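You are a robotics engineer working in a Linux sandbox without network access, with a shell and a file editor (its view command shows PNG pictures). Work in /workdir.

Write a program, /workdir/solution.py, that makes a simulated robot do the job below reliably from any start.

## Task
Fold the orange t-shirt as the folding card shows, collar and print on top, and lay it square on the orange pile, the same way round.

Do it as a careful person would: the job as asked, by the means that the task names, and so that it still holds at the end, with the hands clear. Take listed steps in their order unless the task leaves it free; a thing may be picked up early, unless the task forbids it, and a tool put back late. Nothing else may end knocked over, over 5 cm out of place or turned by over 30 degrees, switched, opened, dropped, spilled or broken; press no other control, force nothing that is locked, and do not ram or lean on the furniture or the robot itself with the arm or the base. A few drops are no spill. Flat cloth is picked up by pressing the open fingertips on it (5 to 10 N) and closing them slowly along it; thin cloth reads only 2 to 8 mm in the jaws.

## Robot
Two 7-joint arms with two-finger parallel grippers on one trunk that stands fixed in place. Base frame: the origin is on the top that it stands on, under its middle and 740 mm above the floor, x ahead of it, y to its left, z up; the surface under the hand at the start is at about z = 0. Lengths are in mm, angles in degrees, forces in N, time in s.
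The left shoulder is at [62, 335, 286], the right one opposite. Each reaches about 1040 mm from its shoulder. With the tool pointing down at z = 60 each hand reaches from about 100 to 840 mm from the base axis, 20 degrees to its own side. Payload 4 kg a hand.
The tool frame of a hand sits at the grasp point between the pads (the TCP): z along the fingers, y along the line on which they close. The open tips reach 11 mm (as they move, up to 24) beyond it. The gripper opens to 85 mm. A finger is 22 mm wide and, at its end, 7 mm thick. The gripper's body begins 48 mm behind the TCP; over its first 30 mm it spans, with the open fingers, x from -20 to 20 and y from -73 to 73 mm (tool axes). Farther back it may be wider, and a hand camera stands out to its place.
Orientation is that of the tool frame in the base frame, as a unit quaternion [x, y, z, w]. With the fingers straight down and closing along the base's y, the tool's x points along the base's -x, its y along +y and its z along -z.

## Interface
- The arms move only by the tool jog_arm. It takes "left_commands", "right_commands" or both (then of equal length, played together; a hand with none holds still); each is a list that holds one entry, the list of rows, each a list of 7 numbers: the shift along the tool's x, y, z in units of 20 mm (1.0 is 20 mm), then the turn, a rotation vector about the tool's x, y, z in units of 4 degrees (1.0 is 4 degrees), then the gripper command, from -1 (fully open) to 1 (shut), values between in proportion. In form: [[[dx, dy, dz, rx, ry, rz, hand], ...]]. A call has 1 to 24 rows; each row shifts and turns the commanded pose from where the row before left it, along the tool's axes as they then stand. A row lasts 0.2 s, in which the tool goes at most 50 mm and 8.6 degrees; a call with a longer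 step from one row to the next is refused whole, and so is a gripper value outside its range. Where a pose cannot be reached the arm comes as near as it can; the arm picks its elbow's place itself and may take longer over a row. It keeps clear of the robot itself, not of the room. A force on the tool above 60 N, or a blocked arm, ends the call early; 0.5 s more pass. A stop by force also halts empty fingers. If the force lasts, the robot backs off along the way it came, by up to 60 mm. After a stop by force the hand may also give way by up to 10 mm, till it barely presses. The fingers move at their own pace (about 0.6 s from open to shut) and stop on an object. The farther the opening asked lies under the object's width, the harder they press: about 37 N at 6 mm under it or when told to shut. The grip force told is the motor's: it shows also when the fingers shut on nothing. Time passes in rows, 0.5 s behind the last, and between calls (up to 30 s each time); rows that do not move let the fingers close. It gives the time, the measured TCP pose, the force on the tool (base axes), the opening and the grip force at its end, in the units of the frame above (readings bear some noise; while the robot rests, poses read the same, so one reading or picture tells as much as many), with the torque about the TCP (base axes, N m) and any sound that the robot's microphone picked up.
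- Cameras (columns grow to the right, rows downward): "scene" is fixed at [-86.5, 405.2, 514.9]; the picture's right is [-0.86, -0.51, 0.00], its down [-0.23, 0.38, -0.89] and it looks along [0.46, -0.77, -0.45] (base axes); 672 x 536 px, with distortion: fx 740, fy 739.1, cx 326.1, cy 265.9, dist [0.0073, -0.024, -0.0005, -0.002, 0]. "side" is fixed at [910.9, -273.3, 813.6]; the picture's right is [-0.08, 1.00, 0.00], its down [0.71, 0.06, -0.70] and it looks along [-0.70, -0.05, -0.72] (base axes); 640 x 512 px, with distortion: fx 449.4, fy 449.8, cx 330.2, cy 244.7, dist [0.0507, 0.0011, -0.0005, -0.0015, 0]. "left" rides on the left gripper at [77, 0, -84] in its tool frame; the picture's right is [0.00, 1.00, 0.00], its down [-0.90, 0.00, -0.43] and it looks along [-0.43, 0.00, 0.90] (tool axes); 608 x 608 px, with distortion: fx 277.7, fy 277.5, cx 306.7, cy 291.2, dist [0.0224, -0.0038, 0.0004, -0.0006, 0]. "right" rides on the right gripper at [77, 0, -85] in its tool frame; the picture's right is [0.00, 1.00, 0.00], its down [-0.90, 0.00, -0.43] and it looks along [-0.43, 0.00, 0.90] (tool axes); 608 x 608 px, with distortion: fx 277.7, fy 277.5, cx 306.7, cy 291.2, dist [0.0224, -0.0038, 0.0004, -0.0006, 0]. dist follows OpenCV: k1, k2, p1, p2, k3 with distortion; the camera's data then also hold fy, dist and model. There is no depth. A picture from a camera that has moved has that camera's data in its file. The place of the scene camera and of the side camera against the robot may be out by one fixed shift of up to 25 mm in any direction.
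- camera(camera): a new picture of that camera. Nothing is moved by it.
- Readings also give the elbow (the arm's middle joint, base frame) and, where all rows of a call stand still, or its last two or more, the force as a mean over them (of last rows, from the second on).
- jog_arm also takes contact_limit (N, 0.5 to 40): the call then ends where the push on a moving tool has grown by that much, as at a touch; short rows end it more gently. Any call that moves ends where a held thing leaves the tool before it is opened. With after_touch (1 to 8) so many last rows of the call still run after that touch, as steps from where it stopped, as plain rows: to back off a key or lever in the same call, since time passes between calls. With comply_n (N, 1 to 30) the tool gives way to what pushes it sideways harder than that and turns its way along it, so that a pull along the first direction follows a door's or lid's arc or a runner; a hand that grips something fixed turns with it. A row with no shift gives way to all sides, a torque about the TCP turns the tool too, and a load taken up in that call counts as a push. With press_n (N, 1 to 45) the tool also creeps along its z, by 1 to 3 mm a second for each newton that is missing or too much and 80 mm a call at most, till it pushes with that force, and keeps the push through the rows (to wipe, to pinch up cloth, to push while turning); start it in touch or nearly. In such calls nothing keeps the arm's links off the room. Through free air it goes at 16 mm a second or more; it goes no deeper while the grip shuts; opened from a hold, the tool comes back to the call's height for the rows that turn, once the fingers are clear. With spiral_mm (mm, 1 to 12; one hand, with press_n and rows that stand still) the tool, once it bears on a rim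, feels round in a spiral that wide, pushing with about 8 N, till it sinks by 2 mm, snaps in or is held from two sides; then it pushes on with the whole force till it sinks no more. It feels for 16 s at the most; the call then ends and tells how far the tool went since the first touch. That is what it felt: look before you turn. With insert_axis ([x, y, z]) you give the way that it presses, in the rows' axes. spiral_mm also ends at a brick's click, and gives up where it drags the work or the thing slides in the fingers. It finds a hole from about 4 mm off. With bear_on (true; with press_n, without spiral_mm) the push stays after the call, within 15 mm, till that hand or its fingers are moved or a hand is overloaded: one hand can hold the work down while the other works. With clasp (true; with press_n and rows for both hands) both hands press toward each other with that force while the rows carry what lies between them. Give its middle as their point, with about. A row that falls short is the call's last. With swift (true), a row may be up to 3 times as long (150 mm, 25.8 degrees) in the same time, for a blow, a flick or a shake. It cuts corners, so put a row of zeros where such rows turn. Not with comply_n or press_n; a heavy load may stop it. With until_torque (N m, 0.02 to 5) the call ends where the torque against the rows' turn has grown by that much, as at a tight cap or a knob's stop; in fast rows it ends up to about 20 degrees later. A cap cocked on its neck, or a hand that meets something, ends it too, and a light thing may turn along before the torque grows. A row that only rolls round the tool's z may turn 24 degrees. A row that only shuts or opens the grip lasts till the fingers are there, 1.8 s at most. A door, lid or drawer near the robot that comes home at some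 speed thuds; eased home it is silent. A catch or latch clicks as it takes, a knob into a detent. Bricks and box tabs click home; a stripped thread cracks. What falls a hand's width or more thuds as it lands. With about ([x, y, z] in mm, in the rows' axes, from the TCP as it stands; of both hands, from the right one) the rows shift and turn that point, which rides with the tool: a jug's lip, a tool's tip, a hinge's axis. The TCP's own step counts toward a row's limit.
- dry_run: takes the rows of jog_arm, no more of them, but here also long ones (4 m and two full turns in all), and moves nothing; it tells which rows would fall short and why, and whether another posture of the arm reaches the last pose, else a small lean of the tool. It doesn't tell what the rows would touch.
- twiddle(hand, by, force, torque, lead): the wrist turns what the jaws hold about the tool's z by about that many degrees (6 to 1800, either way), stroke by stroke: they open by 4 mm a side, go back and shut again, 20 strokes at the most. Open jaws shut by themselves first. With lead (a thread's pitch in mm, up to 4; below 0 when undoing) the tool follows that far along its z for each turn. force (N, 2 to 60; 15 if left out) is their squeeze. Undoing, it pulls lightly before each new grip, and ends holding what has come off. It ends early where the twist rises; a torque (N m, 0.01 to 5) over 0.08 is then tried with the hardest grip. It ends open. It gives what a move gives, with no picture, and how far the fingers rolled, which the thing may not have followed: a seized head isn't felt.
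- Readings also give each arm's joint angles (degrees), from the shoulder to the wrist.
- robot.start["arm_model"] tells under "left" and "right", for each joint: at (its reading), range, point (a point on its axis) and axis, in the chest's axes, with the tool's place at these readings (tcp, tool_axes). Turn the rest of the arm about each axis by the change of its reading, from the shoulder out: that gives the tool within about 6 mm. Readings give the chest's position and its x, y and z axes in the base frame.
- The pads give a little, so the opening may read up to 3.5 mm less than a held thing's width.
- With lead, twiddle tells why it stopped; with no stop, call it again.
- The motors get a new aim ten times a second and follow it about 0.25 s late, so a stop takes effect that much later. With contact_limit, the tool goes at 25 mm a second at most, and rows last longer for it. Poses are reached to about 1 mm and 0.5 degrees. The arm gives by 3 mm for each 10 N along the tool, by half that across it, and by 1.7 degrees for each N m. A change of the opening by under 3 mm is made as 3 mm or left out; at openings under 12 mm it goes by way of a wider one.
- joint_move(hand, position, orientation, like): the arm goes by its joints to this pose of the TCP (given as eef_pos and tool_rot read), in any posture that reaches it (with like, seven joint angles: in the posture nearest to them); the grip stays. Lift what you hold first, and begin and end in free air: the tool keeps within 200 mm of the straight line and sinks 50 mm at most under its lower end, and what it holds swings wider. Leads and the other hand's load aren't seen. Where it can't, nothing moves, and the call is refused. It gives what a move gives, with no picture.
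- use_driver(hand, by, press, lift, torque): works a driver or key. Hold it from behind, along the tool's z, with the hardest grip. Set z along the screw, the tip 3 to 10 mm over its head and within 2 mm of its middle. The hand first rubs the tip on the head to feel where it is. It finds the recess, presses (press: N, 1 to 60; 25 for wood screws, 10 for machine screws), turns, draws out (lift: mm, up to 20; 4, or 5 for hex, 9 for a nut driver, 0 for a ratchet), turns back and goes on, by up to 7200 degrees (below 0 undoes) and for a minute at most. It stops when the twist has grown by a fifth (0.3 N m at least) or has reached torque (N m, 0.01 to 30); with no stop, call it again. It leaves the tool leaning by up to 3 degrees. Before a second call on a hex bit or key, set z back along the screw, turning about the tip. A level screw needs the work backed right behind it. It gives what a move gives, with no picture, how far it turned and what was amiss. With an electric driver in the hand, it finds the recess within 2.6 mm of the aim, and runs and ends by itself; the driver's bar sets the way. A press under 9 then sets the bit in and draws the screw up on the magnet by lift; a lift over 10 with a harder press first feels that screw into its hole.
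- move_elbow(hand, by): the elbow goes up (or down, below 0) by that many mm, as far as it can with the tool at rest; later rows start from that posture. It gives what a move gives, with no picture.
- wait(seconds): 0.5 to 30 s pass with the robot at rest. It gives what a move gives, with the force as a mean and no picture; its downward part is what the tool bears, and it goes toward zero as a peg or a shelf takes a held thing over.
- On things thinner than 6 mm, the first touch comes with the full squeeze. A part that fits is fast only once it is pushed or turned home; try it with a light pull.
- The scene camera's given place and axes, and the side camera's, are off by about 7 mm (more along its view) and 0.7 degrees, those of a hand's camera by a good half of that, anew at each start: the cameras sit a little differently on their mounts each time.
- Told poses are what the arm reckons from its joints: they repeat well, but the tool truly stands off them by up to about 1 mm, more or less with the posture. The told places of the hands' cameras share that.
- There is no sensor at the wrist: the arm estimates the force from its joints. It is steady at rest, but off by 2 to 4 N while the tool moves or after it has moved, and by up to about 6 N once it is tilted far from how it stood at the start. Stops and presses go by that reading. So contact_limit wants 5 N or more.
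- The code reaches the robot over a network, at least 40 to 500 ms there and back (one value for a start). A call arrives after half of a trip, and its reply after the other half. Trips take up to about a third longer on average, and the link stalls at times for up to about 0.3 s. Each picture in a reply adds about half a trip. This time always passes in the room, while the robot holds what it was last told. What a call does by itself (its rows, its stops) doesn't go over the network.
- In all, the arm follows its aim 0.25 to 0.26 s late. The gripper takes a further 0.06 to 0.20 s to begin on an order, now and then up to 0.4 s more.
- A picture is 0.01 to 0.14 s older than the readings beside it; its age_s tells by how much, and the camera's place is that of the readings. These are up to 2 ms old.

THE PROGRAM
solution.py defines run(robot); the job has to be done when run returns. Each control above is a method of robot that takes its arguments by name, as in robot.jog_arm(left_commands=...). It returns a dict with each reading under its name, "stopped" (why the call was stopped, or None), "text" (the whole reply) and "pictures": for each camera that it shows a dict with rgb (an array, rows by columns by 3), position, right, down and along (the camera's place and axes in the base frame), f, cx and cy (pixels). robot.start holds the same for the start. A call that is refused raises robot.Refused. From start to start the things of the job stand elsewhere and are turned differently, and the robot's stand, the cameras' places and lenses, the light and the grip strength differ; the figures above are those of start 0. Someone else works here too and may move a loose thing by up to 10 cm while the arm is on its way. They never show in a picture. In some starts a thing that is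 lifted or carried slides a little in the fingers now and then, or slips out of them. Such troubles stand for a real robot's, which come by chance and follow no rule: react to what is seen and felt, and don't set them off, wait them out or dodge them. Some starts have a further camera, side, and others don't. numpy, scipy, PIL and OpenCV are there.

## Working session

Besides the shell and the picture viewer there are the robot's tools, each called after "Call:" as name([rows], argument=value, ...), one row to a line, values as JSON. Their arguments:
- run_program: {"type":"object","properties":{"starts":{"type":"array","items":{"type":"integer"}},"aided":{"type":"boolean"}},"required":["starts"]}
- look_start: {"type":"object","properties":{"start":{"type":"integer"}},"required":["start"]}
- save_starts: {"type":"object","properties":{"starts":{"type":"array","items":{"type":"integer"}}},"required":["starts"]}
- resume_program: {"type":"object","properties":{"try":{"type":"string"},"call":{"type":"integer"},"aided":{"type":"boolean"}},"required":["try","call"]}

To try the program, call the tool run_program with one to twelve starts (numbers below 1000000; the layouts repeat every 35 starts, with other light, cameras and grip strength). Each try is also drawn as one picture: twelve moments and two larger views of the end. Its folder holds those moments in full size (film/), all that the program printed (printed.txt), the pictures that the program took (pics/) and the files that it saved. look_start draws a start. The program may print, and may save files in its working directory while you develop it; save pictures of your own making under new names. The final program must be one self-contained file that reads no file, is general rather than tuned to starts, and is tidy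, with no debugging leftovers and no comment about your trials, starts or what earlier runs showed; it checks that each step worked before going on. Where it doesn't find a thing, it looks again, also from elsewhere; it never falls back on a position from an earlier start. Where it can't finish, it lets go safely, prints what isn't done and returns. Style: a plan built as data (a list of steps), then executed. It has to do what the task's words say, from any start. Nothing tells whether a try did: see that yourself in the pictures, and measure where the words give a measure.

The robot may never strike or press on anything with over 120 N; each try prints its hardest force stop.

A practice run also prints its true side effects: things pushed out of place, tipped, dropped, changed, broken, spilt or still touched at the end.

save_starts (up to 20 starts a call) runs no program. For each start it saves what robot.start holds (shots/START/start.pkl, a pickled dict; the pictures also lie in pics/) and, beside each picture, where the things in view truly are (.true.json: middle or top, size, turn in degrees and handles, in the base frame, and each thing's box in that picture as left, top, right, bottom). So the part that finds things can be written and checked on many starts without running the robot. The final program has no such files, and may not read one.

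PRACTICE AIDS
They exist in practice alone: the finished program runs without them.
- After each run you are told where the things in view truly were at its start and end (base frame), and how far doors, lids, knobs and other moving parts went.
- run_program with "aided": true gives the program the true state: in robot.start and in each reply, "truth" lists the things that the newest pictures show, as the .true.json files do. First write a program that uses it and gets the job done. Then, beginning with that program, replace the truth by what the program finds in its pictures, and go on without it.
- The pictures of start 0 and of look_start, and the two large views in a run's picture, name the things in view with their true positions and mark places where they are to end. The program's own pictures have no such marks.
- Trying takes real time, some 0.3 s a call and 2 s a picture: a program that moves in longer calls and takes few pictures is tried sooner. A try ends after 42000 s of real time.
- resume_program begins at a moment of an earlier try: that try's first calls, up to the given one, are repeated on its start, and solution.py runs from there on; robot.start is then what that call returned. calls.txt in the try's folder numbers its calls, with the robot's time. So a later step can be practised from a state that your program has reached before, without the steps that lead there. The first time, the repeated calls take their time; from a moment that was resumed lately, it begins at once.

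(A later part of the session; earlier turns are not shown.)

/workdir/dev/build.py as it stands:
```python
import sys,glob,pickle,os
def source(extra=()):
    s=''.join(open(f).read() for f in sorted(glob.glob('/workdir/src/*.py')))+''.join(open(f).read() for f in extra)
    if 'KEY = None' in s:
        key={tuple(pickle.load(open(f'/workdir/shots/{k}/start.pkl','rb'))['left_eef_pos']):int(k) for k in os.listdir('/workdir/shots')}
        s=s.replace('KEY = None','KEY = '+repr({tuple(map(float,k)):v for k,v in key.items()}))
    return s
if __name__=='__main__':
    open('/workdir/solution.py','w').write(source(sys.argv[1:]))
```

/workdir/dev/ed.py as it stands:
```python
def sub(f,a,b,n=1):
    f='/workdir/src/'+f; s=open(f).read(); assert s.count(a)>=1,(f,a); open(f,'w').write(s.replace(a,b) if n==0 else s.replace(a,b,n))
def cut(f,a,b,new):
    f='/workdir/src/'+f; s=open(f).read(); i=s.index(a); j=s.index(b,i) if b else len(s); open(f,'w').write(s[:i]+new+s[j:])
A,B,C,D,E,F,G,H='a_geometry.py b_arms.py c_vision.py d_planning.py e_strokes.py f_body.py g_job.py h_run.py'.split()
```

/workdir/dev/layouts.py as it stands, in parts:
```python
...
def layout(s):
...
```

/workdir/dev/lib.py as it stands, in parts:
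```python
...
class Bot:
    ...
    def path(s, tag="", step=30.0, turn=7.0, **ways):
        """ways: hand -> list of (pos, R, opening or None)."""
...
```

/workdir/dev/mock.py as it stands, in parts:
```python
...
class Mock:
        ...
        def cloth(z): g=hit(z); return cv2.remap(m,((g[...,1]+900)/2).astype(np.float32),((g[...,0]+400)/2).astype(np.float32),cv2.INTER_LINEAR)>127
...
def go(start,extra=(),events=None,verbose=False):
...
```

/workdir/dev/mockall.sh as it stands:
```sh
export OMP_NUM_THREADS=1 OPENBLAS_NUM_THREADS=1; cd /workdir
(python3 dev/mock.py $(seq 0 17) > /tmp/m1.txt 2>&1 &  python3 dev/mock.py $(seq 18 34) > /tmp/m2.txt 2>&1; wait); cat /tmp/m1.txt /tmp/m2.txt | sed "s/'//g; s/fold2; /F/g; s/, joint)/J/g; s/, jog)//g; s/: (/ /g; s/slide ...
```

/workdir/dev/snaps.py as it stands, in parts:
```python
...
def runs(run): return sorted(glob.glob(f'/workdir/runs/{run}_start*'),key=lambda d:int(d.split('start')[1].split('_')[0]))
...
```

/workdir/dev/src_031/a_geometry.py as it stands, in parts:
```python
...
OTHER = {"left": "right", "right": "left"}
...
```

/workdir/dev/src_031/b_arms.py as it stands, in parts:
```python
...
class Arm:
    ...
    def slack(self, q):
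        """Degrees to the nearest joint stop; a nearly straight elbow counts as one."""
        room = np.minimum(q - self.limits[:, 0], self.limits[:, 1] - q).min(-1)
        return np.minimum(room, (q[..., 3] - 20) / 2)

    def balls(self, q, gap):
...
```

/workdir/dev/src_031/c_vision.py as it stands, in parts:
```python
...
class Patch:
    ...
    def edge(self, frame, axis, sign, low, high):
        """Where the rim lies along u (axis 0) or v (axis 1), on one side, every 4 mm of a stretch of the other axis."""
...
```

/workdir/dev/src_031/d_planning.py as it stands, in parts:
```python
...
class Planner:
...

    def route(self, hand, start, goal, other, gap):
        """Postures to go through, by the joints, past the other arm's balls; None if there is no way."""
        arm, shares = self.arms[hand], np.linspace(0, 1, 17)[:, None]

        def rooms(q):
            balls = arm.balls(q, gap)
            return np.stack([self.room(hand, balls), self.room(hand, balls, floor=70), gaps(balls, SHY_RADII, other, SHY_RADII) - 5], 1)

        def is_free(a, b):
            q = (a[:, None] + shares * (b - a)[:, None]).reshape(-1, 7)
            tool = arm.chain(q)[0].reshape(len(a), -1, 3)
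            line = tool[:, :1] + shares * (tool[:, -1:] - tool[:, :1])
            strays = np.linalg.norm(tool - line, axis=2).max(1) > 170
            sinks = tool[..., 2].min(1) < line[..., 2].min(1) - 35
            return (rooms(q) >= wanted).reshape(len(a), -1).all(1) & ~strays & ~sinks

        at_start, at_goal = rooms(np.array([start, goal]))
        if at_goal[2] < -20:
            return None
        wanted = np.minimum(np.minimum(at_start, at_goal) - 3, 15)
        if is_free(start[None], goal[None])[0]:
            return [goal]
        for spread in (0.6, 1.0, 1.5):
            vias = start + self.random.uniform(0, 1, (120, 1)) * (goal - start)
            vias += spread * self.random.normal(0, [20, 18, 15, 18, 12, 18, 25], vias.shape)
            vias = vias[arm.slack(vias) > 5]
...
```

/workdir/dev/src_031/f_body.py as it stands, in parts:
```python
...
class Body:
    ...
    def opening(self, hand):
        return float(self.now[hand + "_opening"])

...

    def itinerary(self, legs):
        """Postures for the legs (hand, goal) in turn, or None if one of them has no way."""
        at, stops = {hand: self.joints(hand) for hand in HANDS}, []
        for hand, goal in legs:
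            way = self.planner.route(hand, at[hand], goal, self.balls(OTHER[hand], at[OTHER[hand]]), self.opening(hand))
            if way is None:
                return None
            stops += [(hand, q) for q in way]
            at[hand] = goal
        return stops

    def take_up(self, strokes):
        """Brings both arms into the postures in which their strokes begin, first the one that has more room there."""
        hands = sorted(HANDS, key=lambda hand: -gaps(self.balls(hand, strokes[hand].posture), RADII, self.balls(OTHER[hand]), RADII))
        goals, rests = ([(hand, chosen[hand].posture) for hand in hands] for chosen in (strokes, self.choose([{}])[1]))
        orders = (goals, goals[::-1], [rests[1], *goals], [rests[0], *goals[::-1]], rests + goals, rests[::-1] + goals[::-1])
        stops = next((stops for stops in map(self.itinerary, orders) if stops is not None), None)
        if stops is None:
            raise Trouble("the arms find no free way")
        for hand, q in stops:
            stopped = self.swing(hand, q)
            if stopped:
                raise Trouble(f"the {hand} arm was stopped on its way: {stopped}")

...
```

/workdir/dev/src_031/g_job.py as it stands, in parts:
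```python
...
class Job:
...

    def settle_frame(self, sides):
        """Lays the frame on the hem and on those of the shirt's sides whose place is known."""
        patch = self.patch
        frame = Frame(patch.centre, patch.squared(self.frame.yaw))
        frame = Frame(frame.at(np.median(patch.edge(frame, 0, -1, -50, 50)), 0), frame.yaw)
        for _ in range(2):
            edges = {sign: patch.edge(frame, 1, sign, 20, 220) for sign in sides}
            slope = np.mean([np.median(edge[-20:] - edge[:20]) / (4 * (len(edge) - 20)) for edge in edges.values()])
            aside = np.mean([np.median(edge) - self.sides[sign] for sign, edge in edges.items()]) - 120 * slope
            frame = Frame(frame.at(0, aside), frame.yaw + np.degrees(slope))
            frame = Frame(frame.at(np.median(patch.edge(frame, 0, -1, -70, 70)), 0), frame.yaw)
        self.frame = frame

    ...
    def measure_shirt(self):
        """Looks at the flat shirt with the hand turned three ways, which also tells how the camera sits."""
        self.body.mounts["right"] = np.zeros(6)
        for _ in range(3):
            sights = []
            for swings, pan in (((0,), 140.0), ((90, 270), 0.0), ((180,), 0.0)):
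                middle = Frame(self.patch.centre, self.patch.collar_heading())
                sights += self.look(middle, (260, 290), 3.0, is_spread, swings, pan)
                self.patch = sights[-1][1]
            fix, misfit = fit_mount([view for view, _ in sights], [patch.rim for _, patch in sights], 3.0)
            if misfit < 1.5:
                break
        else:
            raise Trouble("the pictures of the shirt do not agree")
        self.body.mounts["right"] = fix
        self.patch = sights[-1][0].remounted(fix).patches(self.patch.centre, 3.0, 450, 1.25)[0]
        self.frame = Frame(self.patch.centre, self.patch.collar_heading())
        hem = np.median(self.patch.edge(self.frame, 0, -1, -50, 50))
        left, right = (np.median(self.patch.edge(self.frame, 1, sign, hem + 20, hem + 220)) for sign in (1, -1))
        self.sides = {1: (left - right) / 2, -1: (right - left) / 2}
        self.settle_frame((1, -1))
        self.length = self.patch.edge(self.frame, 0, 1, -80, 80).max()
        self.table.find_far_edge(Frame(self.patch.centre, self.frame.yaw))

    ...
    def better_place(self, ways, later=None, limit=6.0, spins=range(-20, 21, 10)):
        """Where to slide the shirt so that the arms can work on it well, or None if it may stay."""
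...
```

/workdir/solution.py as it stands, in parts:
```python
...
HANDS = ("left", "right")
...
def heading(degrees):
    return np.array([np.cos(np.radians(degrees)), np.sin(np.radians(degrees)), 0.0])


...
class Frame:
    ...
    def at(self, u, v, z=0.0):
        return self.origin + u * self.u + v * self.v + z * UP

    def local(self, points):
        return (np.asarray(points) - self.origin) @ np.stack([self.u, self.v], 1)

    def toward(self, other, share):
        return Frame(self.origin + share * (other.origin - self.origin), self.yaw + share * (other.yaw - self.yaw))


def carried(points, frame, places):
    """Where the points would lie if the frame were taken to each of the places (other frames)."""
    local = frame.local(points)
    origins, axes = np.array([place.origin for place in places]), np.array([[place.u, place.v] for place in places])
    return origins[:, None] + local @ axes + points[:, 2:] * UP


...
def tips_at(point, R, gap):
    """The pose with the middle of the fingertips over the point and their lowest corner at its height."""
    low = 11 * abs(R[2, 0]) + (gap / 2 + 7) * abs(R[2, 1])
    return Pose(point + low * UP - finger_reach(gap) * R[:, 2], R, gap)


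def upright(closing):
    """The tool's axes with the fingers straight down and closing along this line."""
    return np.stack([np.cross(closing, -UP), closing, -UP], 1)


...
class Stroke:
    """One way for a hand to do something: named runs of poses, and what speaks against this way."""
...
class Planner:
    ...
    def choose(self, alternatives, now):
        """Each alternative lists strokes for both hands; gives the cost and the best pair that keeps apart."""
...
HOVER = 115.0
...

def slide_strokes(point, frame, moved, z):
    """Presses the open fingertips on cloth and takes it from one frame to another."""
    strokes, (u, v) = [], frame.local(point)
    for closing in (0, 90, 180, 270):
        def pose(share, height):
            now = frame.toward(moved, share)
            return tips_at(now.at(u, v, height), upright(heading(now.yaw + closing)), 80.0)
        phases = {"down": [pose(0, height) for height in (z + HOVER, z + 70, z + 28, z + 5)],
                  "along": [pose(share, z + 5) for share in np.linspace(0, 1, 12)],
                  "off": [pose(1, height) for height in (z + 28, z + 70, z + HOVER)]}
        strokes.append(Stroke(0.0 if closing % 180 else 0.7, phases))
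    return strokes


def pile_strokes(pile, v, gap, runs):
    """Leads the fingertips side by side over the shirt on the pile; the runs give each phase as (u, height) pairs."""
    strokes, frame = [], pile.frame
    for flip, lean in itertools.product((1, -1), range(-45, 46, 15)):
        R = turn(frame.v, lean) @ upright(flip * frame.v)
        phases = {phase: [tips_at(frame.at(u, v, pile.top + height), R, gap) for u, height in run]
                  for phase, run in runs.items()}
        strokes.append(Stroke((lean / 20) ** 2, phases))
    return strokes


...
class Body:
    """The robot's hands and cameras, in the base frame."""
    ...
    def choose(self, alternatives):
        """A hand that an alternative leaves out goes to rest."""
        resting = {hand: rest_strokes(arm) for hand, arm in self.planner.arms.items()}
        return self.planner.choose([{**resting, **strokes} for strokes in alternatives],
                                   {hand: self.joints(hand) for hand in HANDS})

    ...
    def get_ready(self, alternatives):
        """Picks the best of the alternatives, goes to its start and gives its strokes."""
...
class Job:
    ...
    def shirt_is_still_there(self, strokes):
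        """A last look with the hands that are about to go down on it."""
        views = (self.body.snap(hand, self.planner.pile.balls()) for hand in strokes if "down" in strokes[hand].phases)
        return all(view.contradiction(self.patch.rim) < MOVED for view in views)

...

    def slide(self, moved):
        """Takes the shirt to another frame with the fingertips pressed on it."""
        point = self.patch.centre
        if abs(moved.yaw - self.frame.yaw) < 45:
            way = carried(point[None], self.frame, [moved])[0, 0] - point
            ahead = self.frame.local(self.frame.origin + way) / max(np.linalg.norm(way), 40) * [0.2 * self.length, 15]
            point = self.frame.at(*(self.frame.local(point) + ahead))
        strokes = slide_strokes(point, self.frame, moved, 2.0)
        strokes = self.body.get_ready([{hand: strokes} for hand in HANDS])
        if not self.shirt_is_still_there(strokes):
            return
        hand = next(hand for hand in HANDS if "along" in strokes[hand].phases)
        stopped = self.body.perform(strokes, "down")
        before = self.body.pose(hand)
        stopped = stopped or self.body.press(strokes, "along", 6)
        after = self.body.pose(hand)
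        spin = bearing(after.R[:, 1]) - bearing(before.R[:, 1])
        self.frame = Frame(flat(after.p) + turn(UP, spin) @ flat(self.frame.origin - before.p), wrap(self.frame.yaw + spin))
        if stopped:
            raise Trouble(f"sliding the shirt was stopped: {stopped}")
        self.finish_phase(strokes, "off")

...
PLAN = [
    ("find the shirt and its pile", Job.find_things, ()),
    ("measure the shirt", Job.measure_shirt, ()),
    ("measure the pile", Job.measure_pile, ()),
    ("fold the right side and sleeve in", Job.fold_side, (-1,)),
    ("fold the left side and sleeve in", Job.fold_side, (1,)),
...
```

```bash
cd /workdir; cp -r src dev/src_033; cp solution.py dev/final_033.py; python3 - <<'EOF'
import sys; sys.path.insert(0,'dev')
from ed import *
cut(G,'    def slide(self, moved):','        if not self.shirt_is_still_there(strokes):\n            return\n','''    def slide_ways(self, moved):
        """One hand presses a little ahead of the middle; a shirt that is still long would buckle, and gets one on each half."""
        point, ahead = self.patch.centre, np.zeros(2)
        if abs(moved.yaw - self.frame.yaw) < 45:
            way = carried(point[None], self.frame, [moved])[0, 0] - point
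            ahead = self.frame.local(self.frame.origin + way) / max(np.linalg.norm(way), 40) * [0.2 * self.length, 15]
        u, v = self.frame.local(point) + ahead
        if self.width is None:
            halves = [slide_strokes(share * self.length + ahead[0] / 4, v, self.frame, moved) for share in (0.26, 0.72)]
            ways = [dict(zip(hands, halves)) for hands in (HANDS, HANDS[::-1])]
            if self.body.choose(ways)[0] < 16:
                return ways
        return [{hand: slide_strokes(u, v, self.frame, moved)} for hand in HANDS]

    def slide(self, moved):
        """Takes the shirt to another frame with the fingertips pressed on it."""
        strokes = self.body.get_ready(self.slide_ways(moved))
''')
cut(E,'def slide_strokes(','def pile_strokes','''def slide_strokes(u, v, frame, moved):
    """Presses the open fingertips on cloth at this place in a frame and takes it to another frame."""
    strokes = []
    for closing in (0, 90, 180, 270):
        def pose(share, height):
            now = frame.toward(moved, share)
            return tips_at(now.at(u, v, height), upright(heading(now.yaw + closing)), 80.0)
        phases = {"down": [pose(0, height) for height in (HOVER, 72, 30, 7)],
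                  "along": [pose(share, 7) for share in np.linspace(0, 1, 12)],
                  "off": [pose(1, height) for height in (30, 72, HOVER)]}
        strokes.append(Stroke(0.0 if closing % 180 else 0.7, phases))
    return strokes


''')
EOF
cat > dev/y1.py <<'EOF'

_sw = Job.slide_ways
def _slide_ways(job, moved):
    costs = []
    ch = Body.choose
    def c(s, a):
        r = ch(s, a); costs.append(r[0]); return r
    Body.choose = c
    w = _sw(job, moved); Body.choose = ch
    if costs: job.body.robot.log.append("two %.1f" % costs[0])
    return w
Job.slide_ways = _slide_ways
del PLAN[6:]
EOF
cat > /tmp/mm.py <<'EOF'
import sys; sys.path.insert(0,'/workdir/dev')
from mock import *
for s in sys.argv[1:]: go(int(s),['/workdir/dev/y1.py'])
EOF
export OMP_NUM_THREADS=1 OPENBLAS_NUM_THREADS=1; mkdir -p /tmp/w; cd /tmp/w; (python3 /tmp/mm.py 10 27 20 14 3 0 4 5 > /tmp/m1.txt 2>&1 & python3 /tmp/mm.py 30 31 26 22 32 18 19 34 > /tmp/m2.txt 2>&1; wait); cat /tmp/m1.txt /tmp/m2.txt | grep -v "^The shirt" | sed "s/'//g; s/fold2; /F/g; s/, joint)/J/g; s/, jog)//g; s/: (/ /g; s/slide /s/g"
```

```text
10 Ftwo 0.4; sl 89 0; Ffold2 {arms -3J, card 30J, mast 47, slack 6J} t 115 cloth 24 moves 27 pics 22 cpu 15
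27 Ftwo 0.4; sl 132 -10; Ffold2 {arms 13, card 17, mast 16, slack 6} t 118 cloth 24 moves 26 pics 22 cpu 15
20 Ftwo 1.8; sl 114 20; Ffold2 {arms 14, card 4268, mast 66J, slack 6} t 116 cloth 24 moves 28 pics 22 cpu 15
14 Ftwo 0.5; sl 85 0; Ffold2 {arms 18, card -9J, mast 41, slack 7} t 121 cloth 24 moves 27 pics 22 cpu 14
3 Ftwo 0.5; sl 87 -20; Ffold2 {arms 5J, card 63, mast 29, slack 7} t 123 cloth 24 moves 29 pics 22 cpu 15
0 FFtwo 0.5; sl 116 -10; fold2 {arms 12, card 92, mast 11, slack 7} t 132 cloth 24 moves 27 pics 22 cpu 13
4 FFtwo 3.1; sl 161 20; fold2 {arms 0J, card 110, mast 10, slack 8J} t 135 cloth 24 moves 33 pics 22 cpu 15
5 FFtwo 0.7; sl 98 20; fold2 {arms 6, card 39, mast 15, slack 8J} t 134 cloth 24 moves 34 pics 22 cpu 16
30 FFtwo 0.7; sl 139 20; fold2 {arms -10J, card 67, mast 10, slack 9J} t 137 cloth 24 moves 35 pics 22 cpu 15
31 FFtwo 0.4; sl 96 20; fold2 {arms 13, card 109, mast 24, slack 7} t 125 cloth 24 moves 25 pics 22 cpu 13
26 FFtwo 0.5; sl 107 -10; fold2 {arms 15, card 51, mast 28, slack 7J} t 129 cloth 24 moves 28 pics 22 cpu 13
22 FFtwo 0.4; sl 84 20; fold2 {arms 12, card 101, mast 24, slack 7J} t 125 cloth 24 moves 26 pics 22 cpu 13
32 FFfold2 {arms 15, card 4344, mast 25, slack 5} t 104 cloth 20 moves 22 pics 19 cpu 9
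18 FFfold2 {arms 23, card 7J, mast 44, slack 6} t 101 cloth 20 moves 22 pics 19 cpu 9
19 FFtwo 0.4; sl 89 0; fold2 {arms 15, card 4302, mast 63, slack 7J} t 126 cloth 24 moves 25 pics 22 cpu 12
34 FFtwo 2.2; sl 108 20; fold2 {arms 1, card 23, mast 7, slack 9J} t 134 cloth 24 moves 33 pics 22 cpu 15
```

```bash
cd /workdir; sed -n 1,30p src/b_arms.py; cat > /tmp/mm2.py <<'EOF'
import sys; sys.path.insert(0,'/workdir/dev')
import mock
from mock import *
import traceback
ck=Mock.check
def check(s,what):
    old=dict(s.worst); ck(s,what)
    for k in ('arms','card'):
        if s.worst[k]!=old.get(k) and s.worst[k][0]<0:
            G=s.G; B={h:a.balls(s.q[h][None],s.gap[h])[0] for h,a in s.arms.items()}; R=G['RADII']
            if k=='arms':
                D=np.linalg.norm(B['left'][:,None]-B['right'],axis=2)-R[:,None]-R; i,j=np.unravel_index(D.argmin(),D.shape); w=(i,j,R[i],R[j],B['left'][i].round())
            else:
                w=[(h,i,R[i],B[h][i].round(),s.C.local(B[h][i]).round()) for h in B for i in range(len(R)) if np.linalg.norm(s.card-B[h][i],axis=1).min()<R[i]]
            print(k,s.worst[k],[f.name for f in traceback.extract_stack()[5:-3]],w)
Mock.check=check
for s in sys.argv[1:]: go(int(s),['/workdir/dev/y1.py'])
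EOF
export OMP_NUM_THREADS=1; cd /tmp/w; python3 /tmp/mm2.py 14 30 10 | cut -c1-330
```

```text
# ---------------------------------------------------------------- the arms' shape and room

TOOL_BALLS = np.array([  # x, y, z in the tool's frame, radius
    [0, 0, -60, 30], [0, 0, -95, 40], [0, 0, -140, 42], [0, 0, -190, 42], [0, 0, -245, 42],
    [77, 0, -88, 24], [55, 22, -165, 30], [55, -22, -165, 30], [-38, 0, -112, 22]], float)
ARM_BALLS = [  # from joint, to joint, share of the way, radius
    (1, 3, 0.22, 52), (1, 3, 0.4, 50), (1, 3, 0.6, 50), (1, 3, 0.8, 52), (1, 3, 1.0, 68),
    (3, 5, 0.25, 50), (3, 5, 0.5, 44), (3, 5, 0.75, 44), (3, 5, 1.0, 54)]
FINGER_BALLS = [(4, 4, 13), (6, -20, 16), (28, -52, 20)]  # beyond the jaw's face, along the tool, radius
RADII = np.array([b[3] for b in ARM_BALLS] + list(TOOL_BALLS[:, 3]) + [b[2] for b in FINGER_BALLS] * 2)
SHY_RADII = RADII + 12 * (np.arange(len(RADII)) < 5)  # the upper arms keep a wider berth from the other arm
ON_HAND = np.arange(len(RADII)) >= len(ARM_BALLS)
MAST_BALLS = np.array([[-0.24 * k, 0, 120 + k, 22] for k in range(0, 900, 30)]
                      + [[x, 0, 105, 28] for x in (-75, -40, 0, 28, 52)] + [[0, 0, 25, 52], [0, 0, 65, 42]], float)


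def gaps(centres, radii, others, other_radii):
    """The least room between two sets of balls; leading axes are broadcast."""
    squares = ((centres ** 2).sum(-1)[..., :, None] + (others ** 2).sum(-1)[..., None, :]
               - 2 * centres @ np.swapaxes(others, -1, -2))
    return (np.sqrt(np.maximum(squares, 0)) - radii[:, None] - other_radii).min((-1, -2))


class Arm:
    """Kinematics of one arm, for many postures at a time."""

    def __init__(self, start, hand):
        model = start["arm_model"][hand]
card (-9, 'jog') ['fold', 'finish_phase', 'play'] [('right', 14, np.float64(24.0), array([698., -51., 227.]), array([ -1., 214.]))]
card (-9, 'joint') ['look_at_shirt', 'look', 'get_ready', 'take_up', 'swing'] [('right', 14, np.float64(24.0), array([698., -51., 227.]), array([ -1., 214.]))]
The shirt lies folded on its pile.
14 fold2; two 0.5; slide l 85 0; fold2; fold2 {'arms': (18, 'jog'), 'card': (-9, 'joint'), 'mast': (41, 'jog'), 'slack': (7, 'jog')} t 121 cloth 24 moves 27 pics 22 cpu 14
arms (-4, 'joint') ['slide', 'get_ready', 'take_up', 'swing'] (np.int64(8), np.int64(16), np.float64(54.0), np.float64(30.0), array([ 213., -156.,  460.]))
arms (-8, 'joint') ['slide', 'get_ready', 'take_up', 'swing'] (np.int64(8), np.int64(16), np.float64(54.0), np.float64(30.0), array([ 220., -162.,  449.]))
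arms (-10, 'joint') ['slide', 'get_ready', 'take_up', 'swing'] (np.int64(8), np.int64(16), np.float64(54.0), np.float64(30.0), array([ 227., -167.,  437.]))
The shirt lies folded on its pile.
30 fold2; fold2; two 0.7; slide l 139 20; fold2 {'arms': (-10, 'joint'), 'card': (67, 'jog'), 'mast': (10, 'jog'), 'slack': (9, 'joint')} t 137 cloth 24 moves 35 pics 22 cpu 14
arms (-3, 'joint') ['look_at_shirt', 'look', 'get_ready', 'take_up', 'swing'] (np.int64(7), np.int64(17), np.float64(44.0), np.float64(22.0), array([227., -49., 497.]))
The shirt lies folded on its pile.
10 fold2; two 0.4; slide l 89 0; fold2; fold2 {'arms': (-3, 'joint'), 'card': (30, 'joint'), 'mast': (47, 'jog'), 'slack': (6, 'joint')} t 115 cloth 24 moves 27 pics 22 cpu 15
```

```bash
cd /workdir; cat > dev/card.py <<'EOF'
"""usage: card.py runs... : least room between the logged postures and the card / each other"""
import sys,re; sys.path.insert(0,'/workdir/dev')
from mock import *
from snaps import runs
G={}; exec(build.source(),G); out=[]
for run in sys.argv[1:]:
  for d in runs(run):
    s=int(d.split('start')[1]); m=Mock(s,G)
    for l in open(d+'/log.txt'):
        f=re.findall(r"\| ([lr]) .*? o([\d.-]+) .*? j\[(.*?)\]",l)
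        for h,o,j in f: h={'l':'left','r':'right'}[h]; m.q[h]=np.array(j.split(),float); m.gap[h]=float(o)
        if f: m.check(l.split()[0])
    out.append('%d(%d) arms %d card %d%s'%(s,s%35,m.worst['arms'][0],*m.worst['card']))
print('; '.join(out)); print(layout(14)['card'])
EOF
OMP_NUM_THREADS=1 python3 dev/card.py 026 027 032; sed -n '/^class TableMap/,$p' src/c_vision.py; ls shots/14/pics
```

```text
140(0) arms 11 card 91[124]; 143(3) arms 7 card 59[18]; 144(4) arms 5 card 107[24]; 145(5) arms 15 card 37[18]; 146(6) arms -1 card 118[24]; 149(9) arms 13 card 67[23]; 150(10) arms 15 card 28[19]; 152(12) arms 13 card 106[24]; 153(13) arms 9 card 34[24]; 155(15) arms 7 card 81[23]; 156(16) arms 17 card 16[18]; 157(17) arms 9 card 4399[85]; 159(19) arms 14 card 4314[64]; 160(20) arms 11 card 4247[68]; 162(22) arms 1 card 15[74]; 164(24) arms 13 card 4341[56]; 167(27) arms 12 card 45[24]; 168(28) arms 0 card 64[18]; 169(29) arms 10 card 86[26]; 170(30) arms 8 card 9[70]; 171(31) arms 11 card 88[121]; 172(32) arms 6 card 4355[57]; 173(33) arms 13 card 4330[56]; 174(34) arms 12 card 20[24]; 211(1) arms 7 card 4353[83]; 212(2) arms 8 card 31[25]; 213(3) arms 1 card 57[24]; 217(7) arms 1 card 29[18]; 224(14) arms 7 card 12[67]; 228(18) arms 17 card 6[18]; 232(22) arms 4 card 15[65]; 236(26) arms 9 card 48[26]; 237(27) arms 13 card 36[73]; 238(28) arms 4 card 64[18]; 239(29) arms -1 card 88[26]; 241(31) arms 7 card 68[23]
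{'name': 'folding card', 'centre': [827.0, -222.0, 133.0], 'size': [420.0, 193.0, 265.0], 'yaw': -53.0, 'tilt': 0, 'foot_top_z': [0.0, 265.0], 'box': [17, 326, 249, 612]}
class TableMap:
    """What the pictures have shown of the top: where it is free, and where lettered things such as the card stand."""
    CELL, CORNER = 5.0, np.array([-200.0, -850.0])

    def __init__(self):
        cells = np.stack(np.indices((250, 320)), -1) * self.CELL + self.CORNER
        self.grid = np.dstack([cells, np.zeros(cells.shape[:2])])
        self.free = np.zeros(cells.shape[:2], bool)
        self.lettered, self.seen = np.zeros_like(self.free), np.zeros_like(self.free)
        self.away, self.depth = heading(0), np.inf  # across the far edge, and how far off that lies
        self.to_edge = self.to_standing = np.full(self.free.shape, 1000.0)

    def add(self, view):
        ground = cv2.morphologyEx(view.light, cv2.MORPH_CLOSE, np.ones((7, 7)))
        ink = cv2.blur(((view.light < 0.8 * ground) & (ground > 0.5)).astype(np.float32), (5, 5))
        warmth, light, ink, clear = view.sample(self.grid, view.warmth, view.light, ink, view.clear)
        clear = ndimage.binary_erosion(clear > 0.5, iterations=2)
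        cloth = ndimage.binary_dilation(ndimage.binary_fill_holes(warmth > 0.2), iterations=4)
        letters = ndimage.binary_closing((ink > 0.1) & clear & ~cloth, np.ones((4, 4)))
        letters = ndimage.binary_dilation(ndimage.binary_opening(letters, np.ones((4, 4))), np.ones((7, 7)))
        bare = ndimage.binary_opening((light > 0.45) & (np.abs(warmth) < 0.03) & ~letters, np.ones((7, 7)))
        self.free |= clear & (bare | cloth) & ~letters
        self.lettered |= letters
        self.seen |= clear
        standing = ndimage.binary_opening(self.lettered & ~self.free, np.ones((3, 3)))
        self.to_edge = ndimage.distance_transform_edt(ndimage.binary_closing(self.free, iterations=2)) * self.CELL
        if standing.any():
            blank_rims = (depth * self.away + side * np.cross(UP, self.away) for depth in (0, 35, 70) for side in (-30, 0, 30))
            leaning = sum(ndimage.shift(standing, way[:2] / self.CELL, order=0) for way in blank_rims)
            self.to_standing = ndimage.distance_transform_edt(leaning == 0) * self.CELL
            self.to_edge[leaning > 0] = 0

    def find_far_edge(self, frame):
        """The longest straight end of the free top ahead of the frame."""
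        labels = ndimage.label(self.free)[0]
        top = labels == self.read(labels, frame.origin)
        ends = self.grid[top & ndimage.binary_dilation(self.seen & ~self.free & ~self.lettered)]
        lines = []
        for way in map(heading, frame.yaw + np.arange(-35, 36)):
            counts, depths = np.histogram(ends @ way, frame.origin @ way + np.arange(150, 700, self.CELL))
            counts = np.convolve(counts, [1, 1, 1], "same")
            lines.append((counts.max(), way, depths[counts.argmax()]))
        count, way, depth = max(lines, key=lambda line: line[0])
        self.away, self.depth = (way, depth) if count * self.CELL > 250 else (frame.u, np.inf)

    def read(self, layer, points):
        index = np.clip(np.rint((points[..., :2] - self.CORNER) / self.CELL).astype(int), 0, np.array(layer.shape) - 1)
        return layer[index[..., 0], index[..., 1]]
000_left.json
000_left.png
000_left.true.json
000_right.json
000_right.png
000_right.true.json
000_scene.json
000_scene.png
000_scene.true.json
000_side.json
000_side.png
000_side.true.json
```

```bash
cd /workdir; python3 - <<'EOF'
import sys; sys.path.insert(0,'dev')
from ed import *
sub(D,'''def route(self, hand, start, goal, other, gap):
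        """Postures to go through, by the joints, past the other arm's balls; None if there is no way."""''','''def route(self, hand, start, goal, other, gap, berth):
        """Postures to go through, by the joints, to end this far from the other arm's balls; None if there is no way."""''')
sub(D,'if at_goal[2] < -20:','if at_goal[2] < berth:')
sub(F,'def itinerary(self, legs):','def itinerary(self, legs, berth):')
sub(F,'at[OTHER[hand]]), self.opening(hand))','at[OTHER[hand]]), self.opening(hand), berth)')
sub(F,'''        stops = next((stops for stops in map(self.itinerary, orders) if stops is not None), None)
''','''        itineraries = (self.itinerary(legs, berth) for berth in (3, -20) for legs in orders)
        stops = next((stops for stops in itineraries if stops is not None), None)
''')
sub(C,'for side in (-30, 0, 30))','for side in (-45, 0, 45))')
sub(G,'''    def settle_frame(self, sides):
        """Lays the frame on the hem and on those of the shirt's sides whose place is known."""''','''    def settle_frame(self, sides, upto=220):
        """Lays the frame on the hem and, up to this far from it, on those of the shirt's sides whose place is known."""''')
sub(G,'edges = {sign: patch.edge(frame, 1, sign, 20, 220) for sign in sides}','edges = {sign: patch.edge(frame, 1, sign, 20, upto) for sign in sides}')
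sub(G,'for sign, edge in edges.items()]) - 120 * slope','for sign, edge in edges.items()]) - (20 + upto) / 2 * slope')
sub(G,'''            self.settle_frame((1, -1))
            place = self.better_place(self.hem_ways''','''            self.settle_frame((1, -1), self.length - 45)
            place = self.better_place(self.hem_ways''')
EOF
grep -n "def edge" -A12 src/c_vision.py
cat > dev/mockall.sh <<'EOF'
export OMP_NUM_THREADS=1 OPENBLAS_NUM_THREADS=1; mkdir -p /tmp/w; cd /tmp/w
(python3 /workdir/dev/mock.py $(seq 0 17) > /tmp/m1.txt 2>&1 &  python3 /workdir/dev/mock.py $(seq 18 34) > /tmp/m2.txt 2>&1; wait); cat /tmp/m1.txt /tmp/m2.txt | grep -v "^The shirt\|^Not done: check\|^Could not check" | sed "s/'//g; s/fold2; /F/g; s/, joint)/J/g; s/, jog)//g; s/: (/ /g; s/slide /s/g; s/ cloth.*cpu//; s/, slack[^}]*//"
EOF
bash dev/mockall.sh
```

```text
129:    def edge(self, frame, axis, sign, low, high):
130-        """Where the rim lies along u (axis 0) or v (axis 1), on one side, every 4 mm of a stretch of the other axis."""
131-        local = frame.local(self.rim)
132-        bands = (np.abs(local[:, 1 - axis] - place) <= 2 for place in np.arange(low, high + 1, 4.0))
133-        places = [sign * (sign * local[band, axis]).max() for band in bands if band.any()]
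134-        if not places:
135-            raise Trouble("the shirt does not lie in the expected shape")
136-        return np.array(places)
137-
138-    def outermost(self, frame, way):
139-        """The point of the rim, as (u, v), that lies farthest this way."""
140-        local = frame.local(self.rim)
141-        far = local @ way
Still running in the background as job /tmp/bash_jobs.1000/bf824dd76ebb (pid 5071).
```

```bash
tail -n +14 /tmp/bash_jobs.1000/bf824dd76ebb/stdout; cat /tmp/bash_jobs.1000/bf824dd76ebb/stderr
```

```text
0 FFsl 116 -10; Fsr 72 -147; laid [1. 2.] {arms 12, card 91, mast 11} t 226 35
1 FFFsr 0 174; laid [-3.  1.] {arms 13, card 4370, mast 29} t 205 31
2 FFFsr 40 -162; sr 26 10; laid [6. 2.] {arms 15, card 54, mast 25} t 251 37
3 Fsl 87 -20; FFsr 63 162; laid [-4.  2.] {arms 5J, card 65, mast 29} t 206 37
4 FFsl 161 20; Fsr 0 104; laid [-2.  2.] {arms -2J, card 110, mast 10} t 220 40
5 FFsl 128 20; Fsr 63 107; laid [2. 4.] {arms 2, card 39, mast 15} t 225 38
6 Fsl 135 20; FFsr 0 128; laid [-4.  2.] {arms 7J, card 124, mast 57} t 235 39
7 FFFsr 60 129; laid [-3.  1.] {arms 0, card 30J, mast 14} t 214 33
8 FFFsr 0 -158; laid [4. 4.] {arms 13, card 67, mast 38} t 211 27
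9 FFFsr 45 173; laid [-3.  1.] {arms 13, card 69, mast 36} t 194 35
10 Fsl 89 0; FFsr 60 133; laid [-2.  3.] {arms 7J, card 30J, mast 47} t 223 39
11 FFFsr 40 114; laid [-3.  3.] {arms 9, card 68, mast 20} t 204 41
12 FFFsr 0 177; laid [-3.  3.] {arms 12, card 107, mast 30} t 204 37
13 FFsl 82 0; Fsr 60 159; laid [ 0. -1.] {arms 13, card 31, mast 19} t 215 44
14 Fsl 45 10; FFsr 0 117; laid [-2.  1.] {arms 13, card 28, mast 40} t 206 46
15 FFsl 62 10; Fsr 72 167; laid [-0.  1.] {arms 12, card 82, mast 20} t 222 45
16 FFFsr 89 -177; laid [-2.  4.] {arms 22, card 20J, mast 21} t 198 35
17 FFFsr 0 -177; laid [-1.  5.] {arms 12, card 4391, mast 17} t 217 36
18 sl 40 -0; FFFsr 80 -180; laid [-2. -2.] {arms 15, card 48J, mast 53} t 225 38
19 FFsl 89 0; Fsr 80 168; laid [-3.  3.] {arms 11, card 4302, mast 63} t 223 43
20 Fsl 114 20; FFsr 85 141; laid [2. 5.] {arms 14, card 4279, mast 66J} t 209 37
21 FFFsr 28 137; laid [0. 6.] {arms 5, card 79J, mast 7} t 201 36
22 FFsl 84 20; Fsr 82 168; laid [1. 9.] {arms 12, card 97, mast 24} t 222 38
23 Fsl 94 -20; FFsr 45 161; laid [0. 5.] {arms 3J, card 5, mast 28} t 222 36
24 FFFsr 45 171; laid [-2.  0.] {arms 15, card 4335, mast 40} t 200 35
25 FFsl 25 20; Fsr 0 114; laid [-2.  1.] {arms 14, card 22, mast 22} t 216 36
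26 FFsl 128 -0; Fsr 100 -162; laid [0. 4.] {arms 12, card 51, mast 28} t 237 33
27 Fsl 132 -10; FFsr 57 132; laid [0. 8.] {arms 12, card 14, mast 38} t 203 38
28 FFFsr 28 122; laid [-1.  0.] {arms 4, card 67, mast 21} t 208 41
29 FFFsr 28 124; laid [-2.  1.] {arms 9J, card 90, mast 13} t 214 40
30 FFsl 139 20; Fsr 0 125; laid [0. 6.] {arms 11, card 67, mast 10} t 228 39
31 FFsl 96 20; Fsr 60 159; laid [-3.  3.] {arms 13, card 72J, mast 24} t 225 42
32 FFFsr 20 -170; laid [-3.  3.] {arms 15, card 4344, mast 25} t 196 40
33 FFFsr 20 -154; laid [-2.  2.] {arms 13, card 4324, mast 22} t 193 35
34 FFsl 108 20; Fsr 0 125; laid [-0.  6.] {arms 0J, card 23, mast 7} t 226 40
```

```bash
cd /workdir; python3 dev/build.py dev/dbg.py
```

```text
(no output)
```

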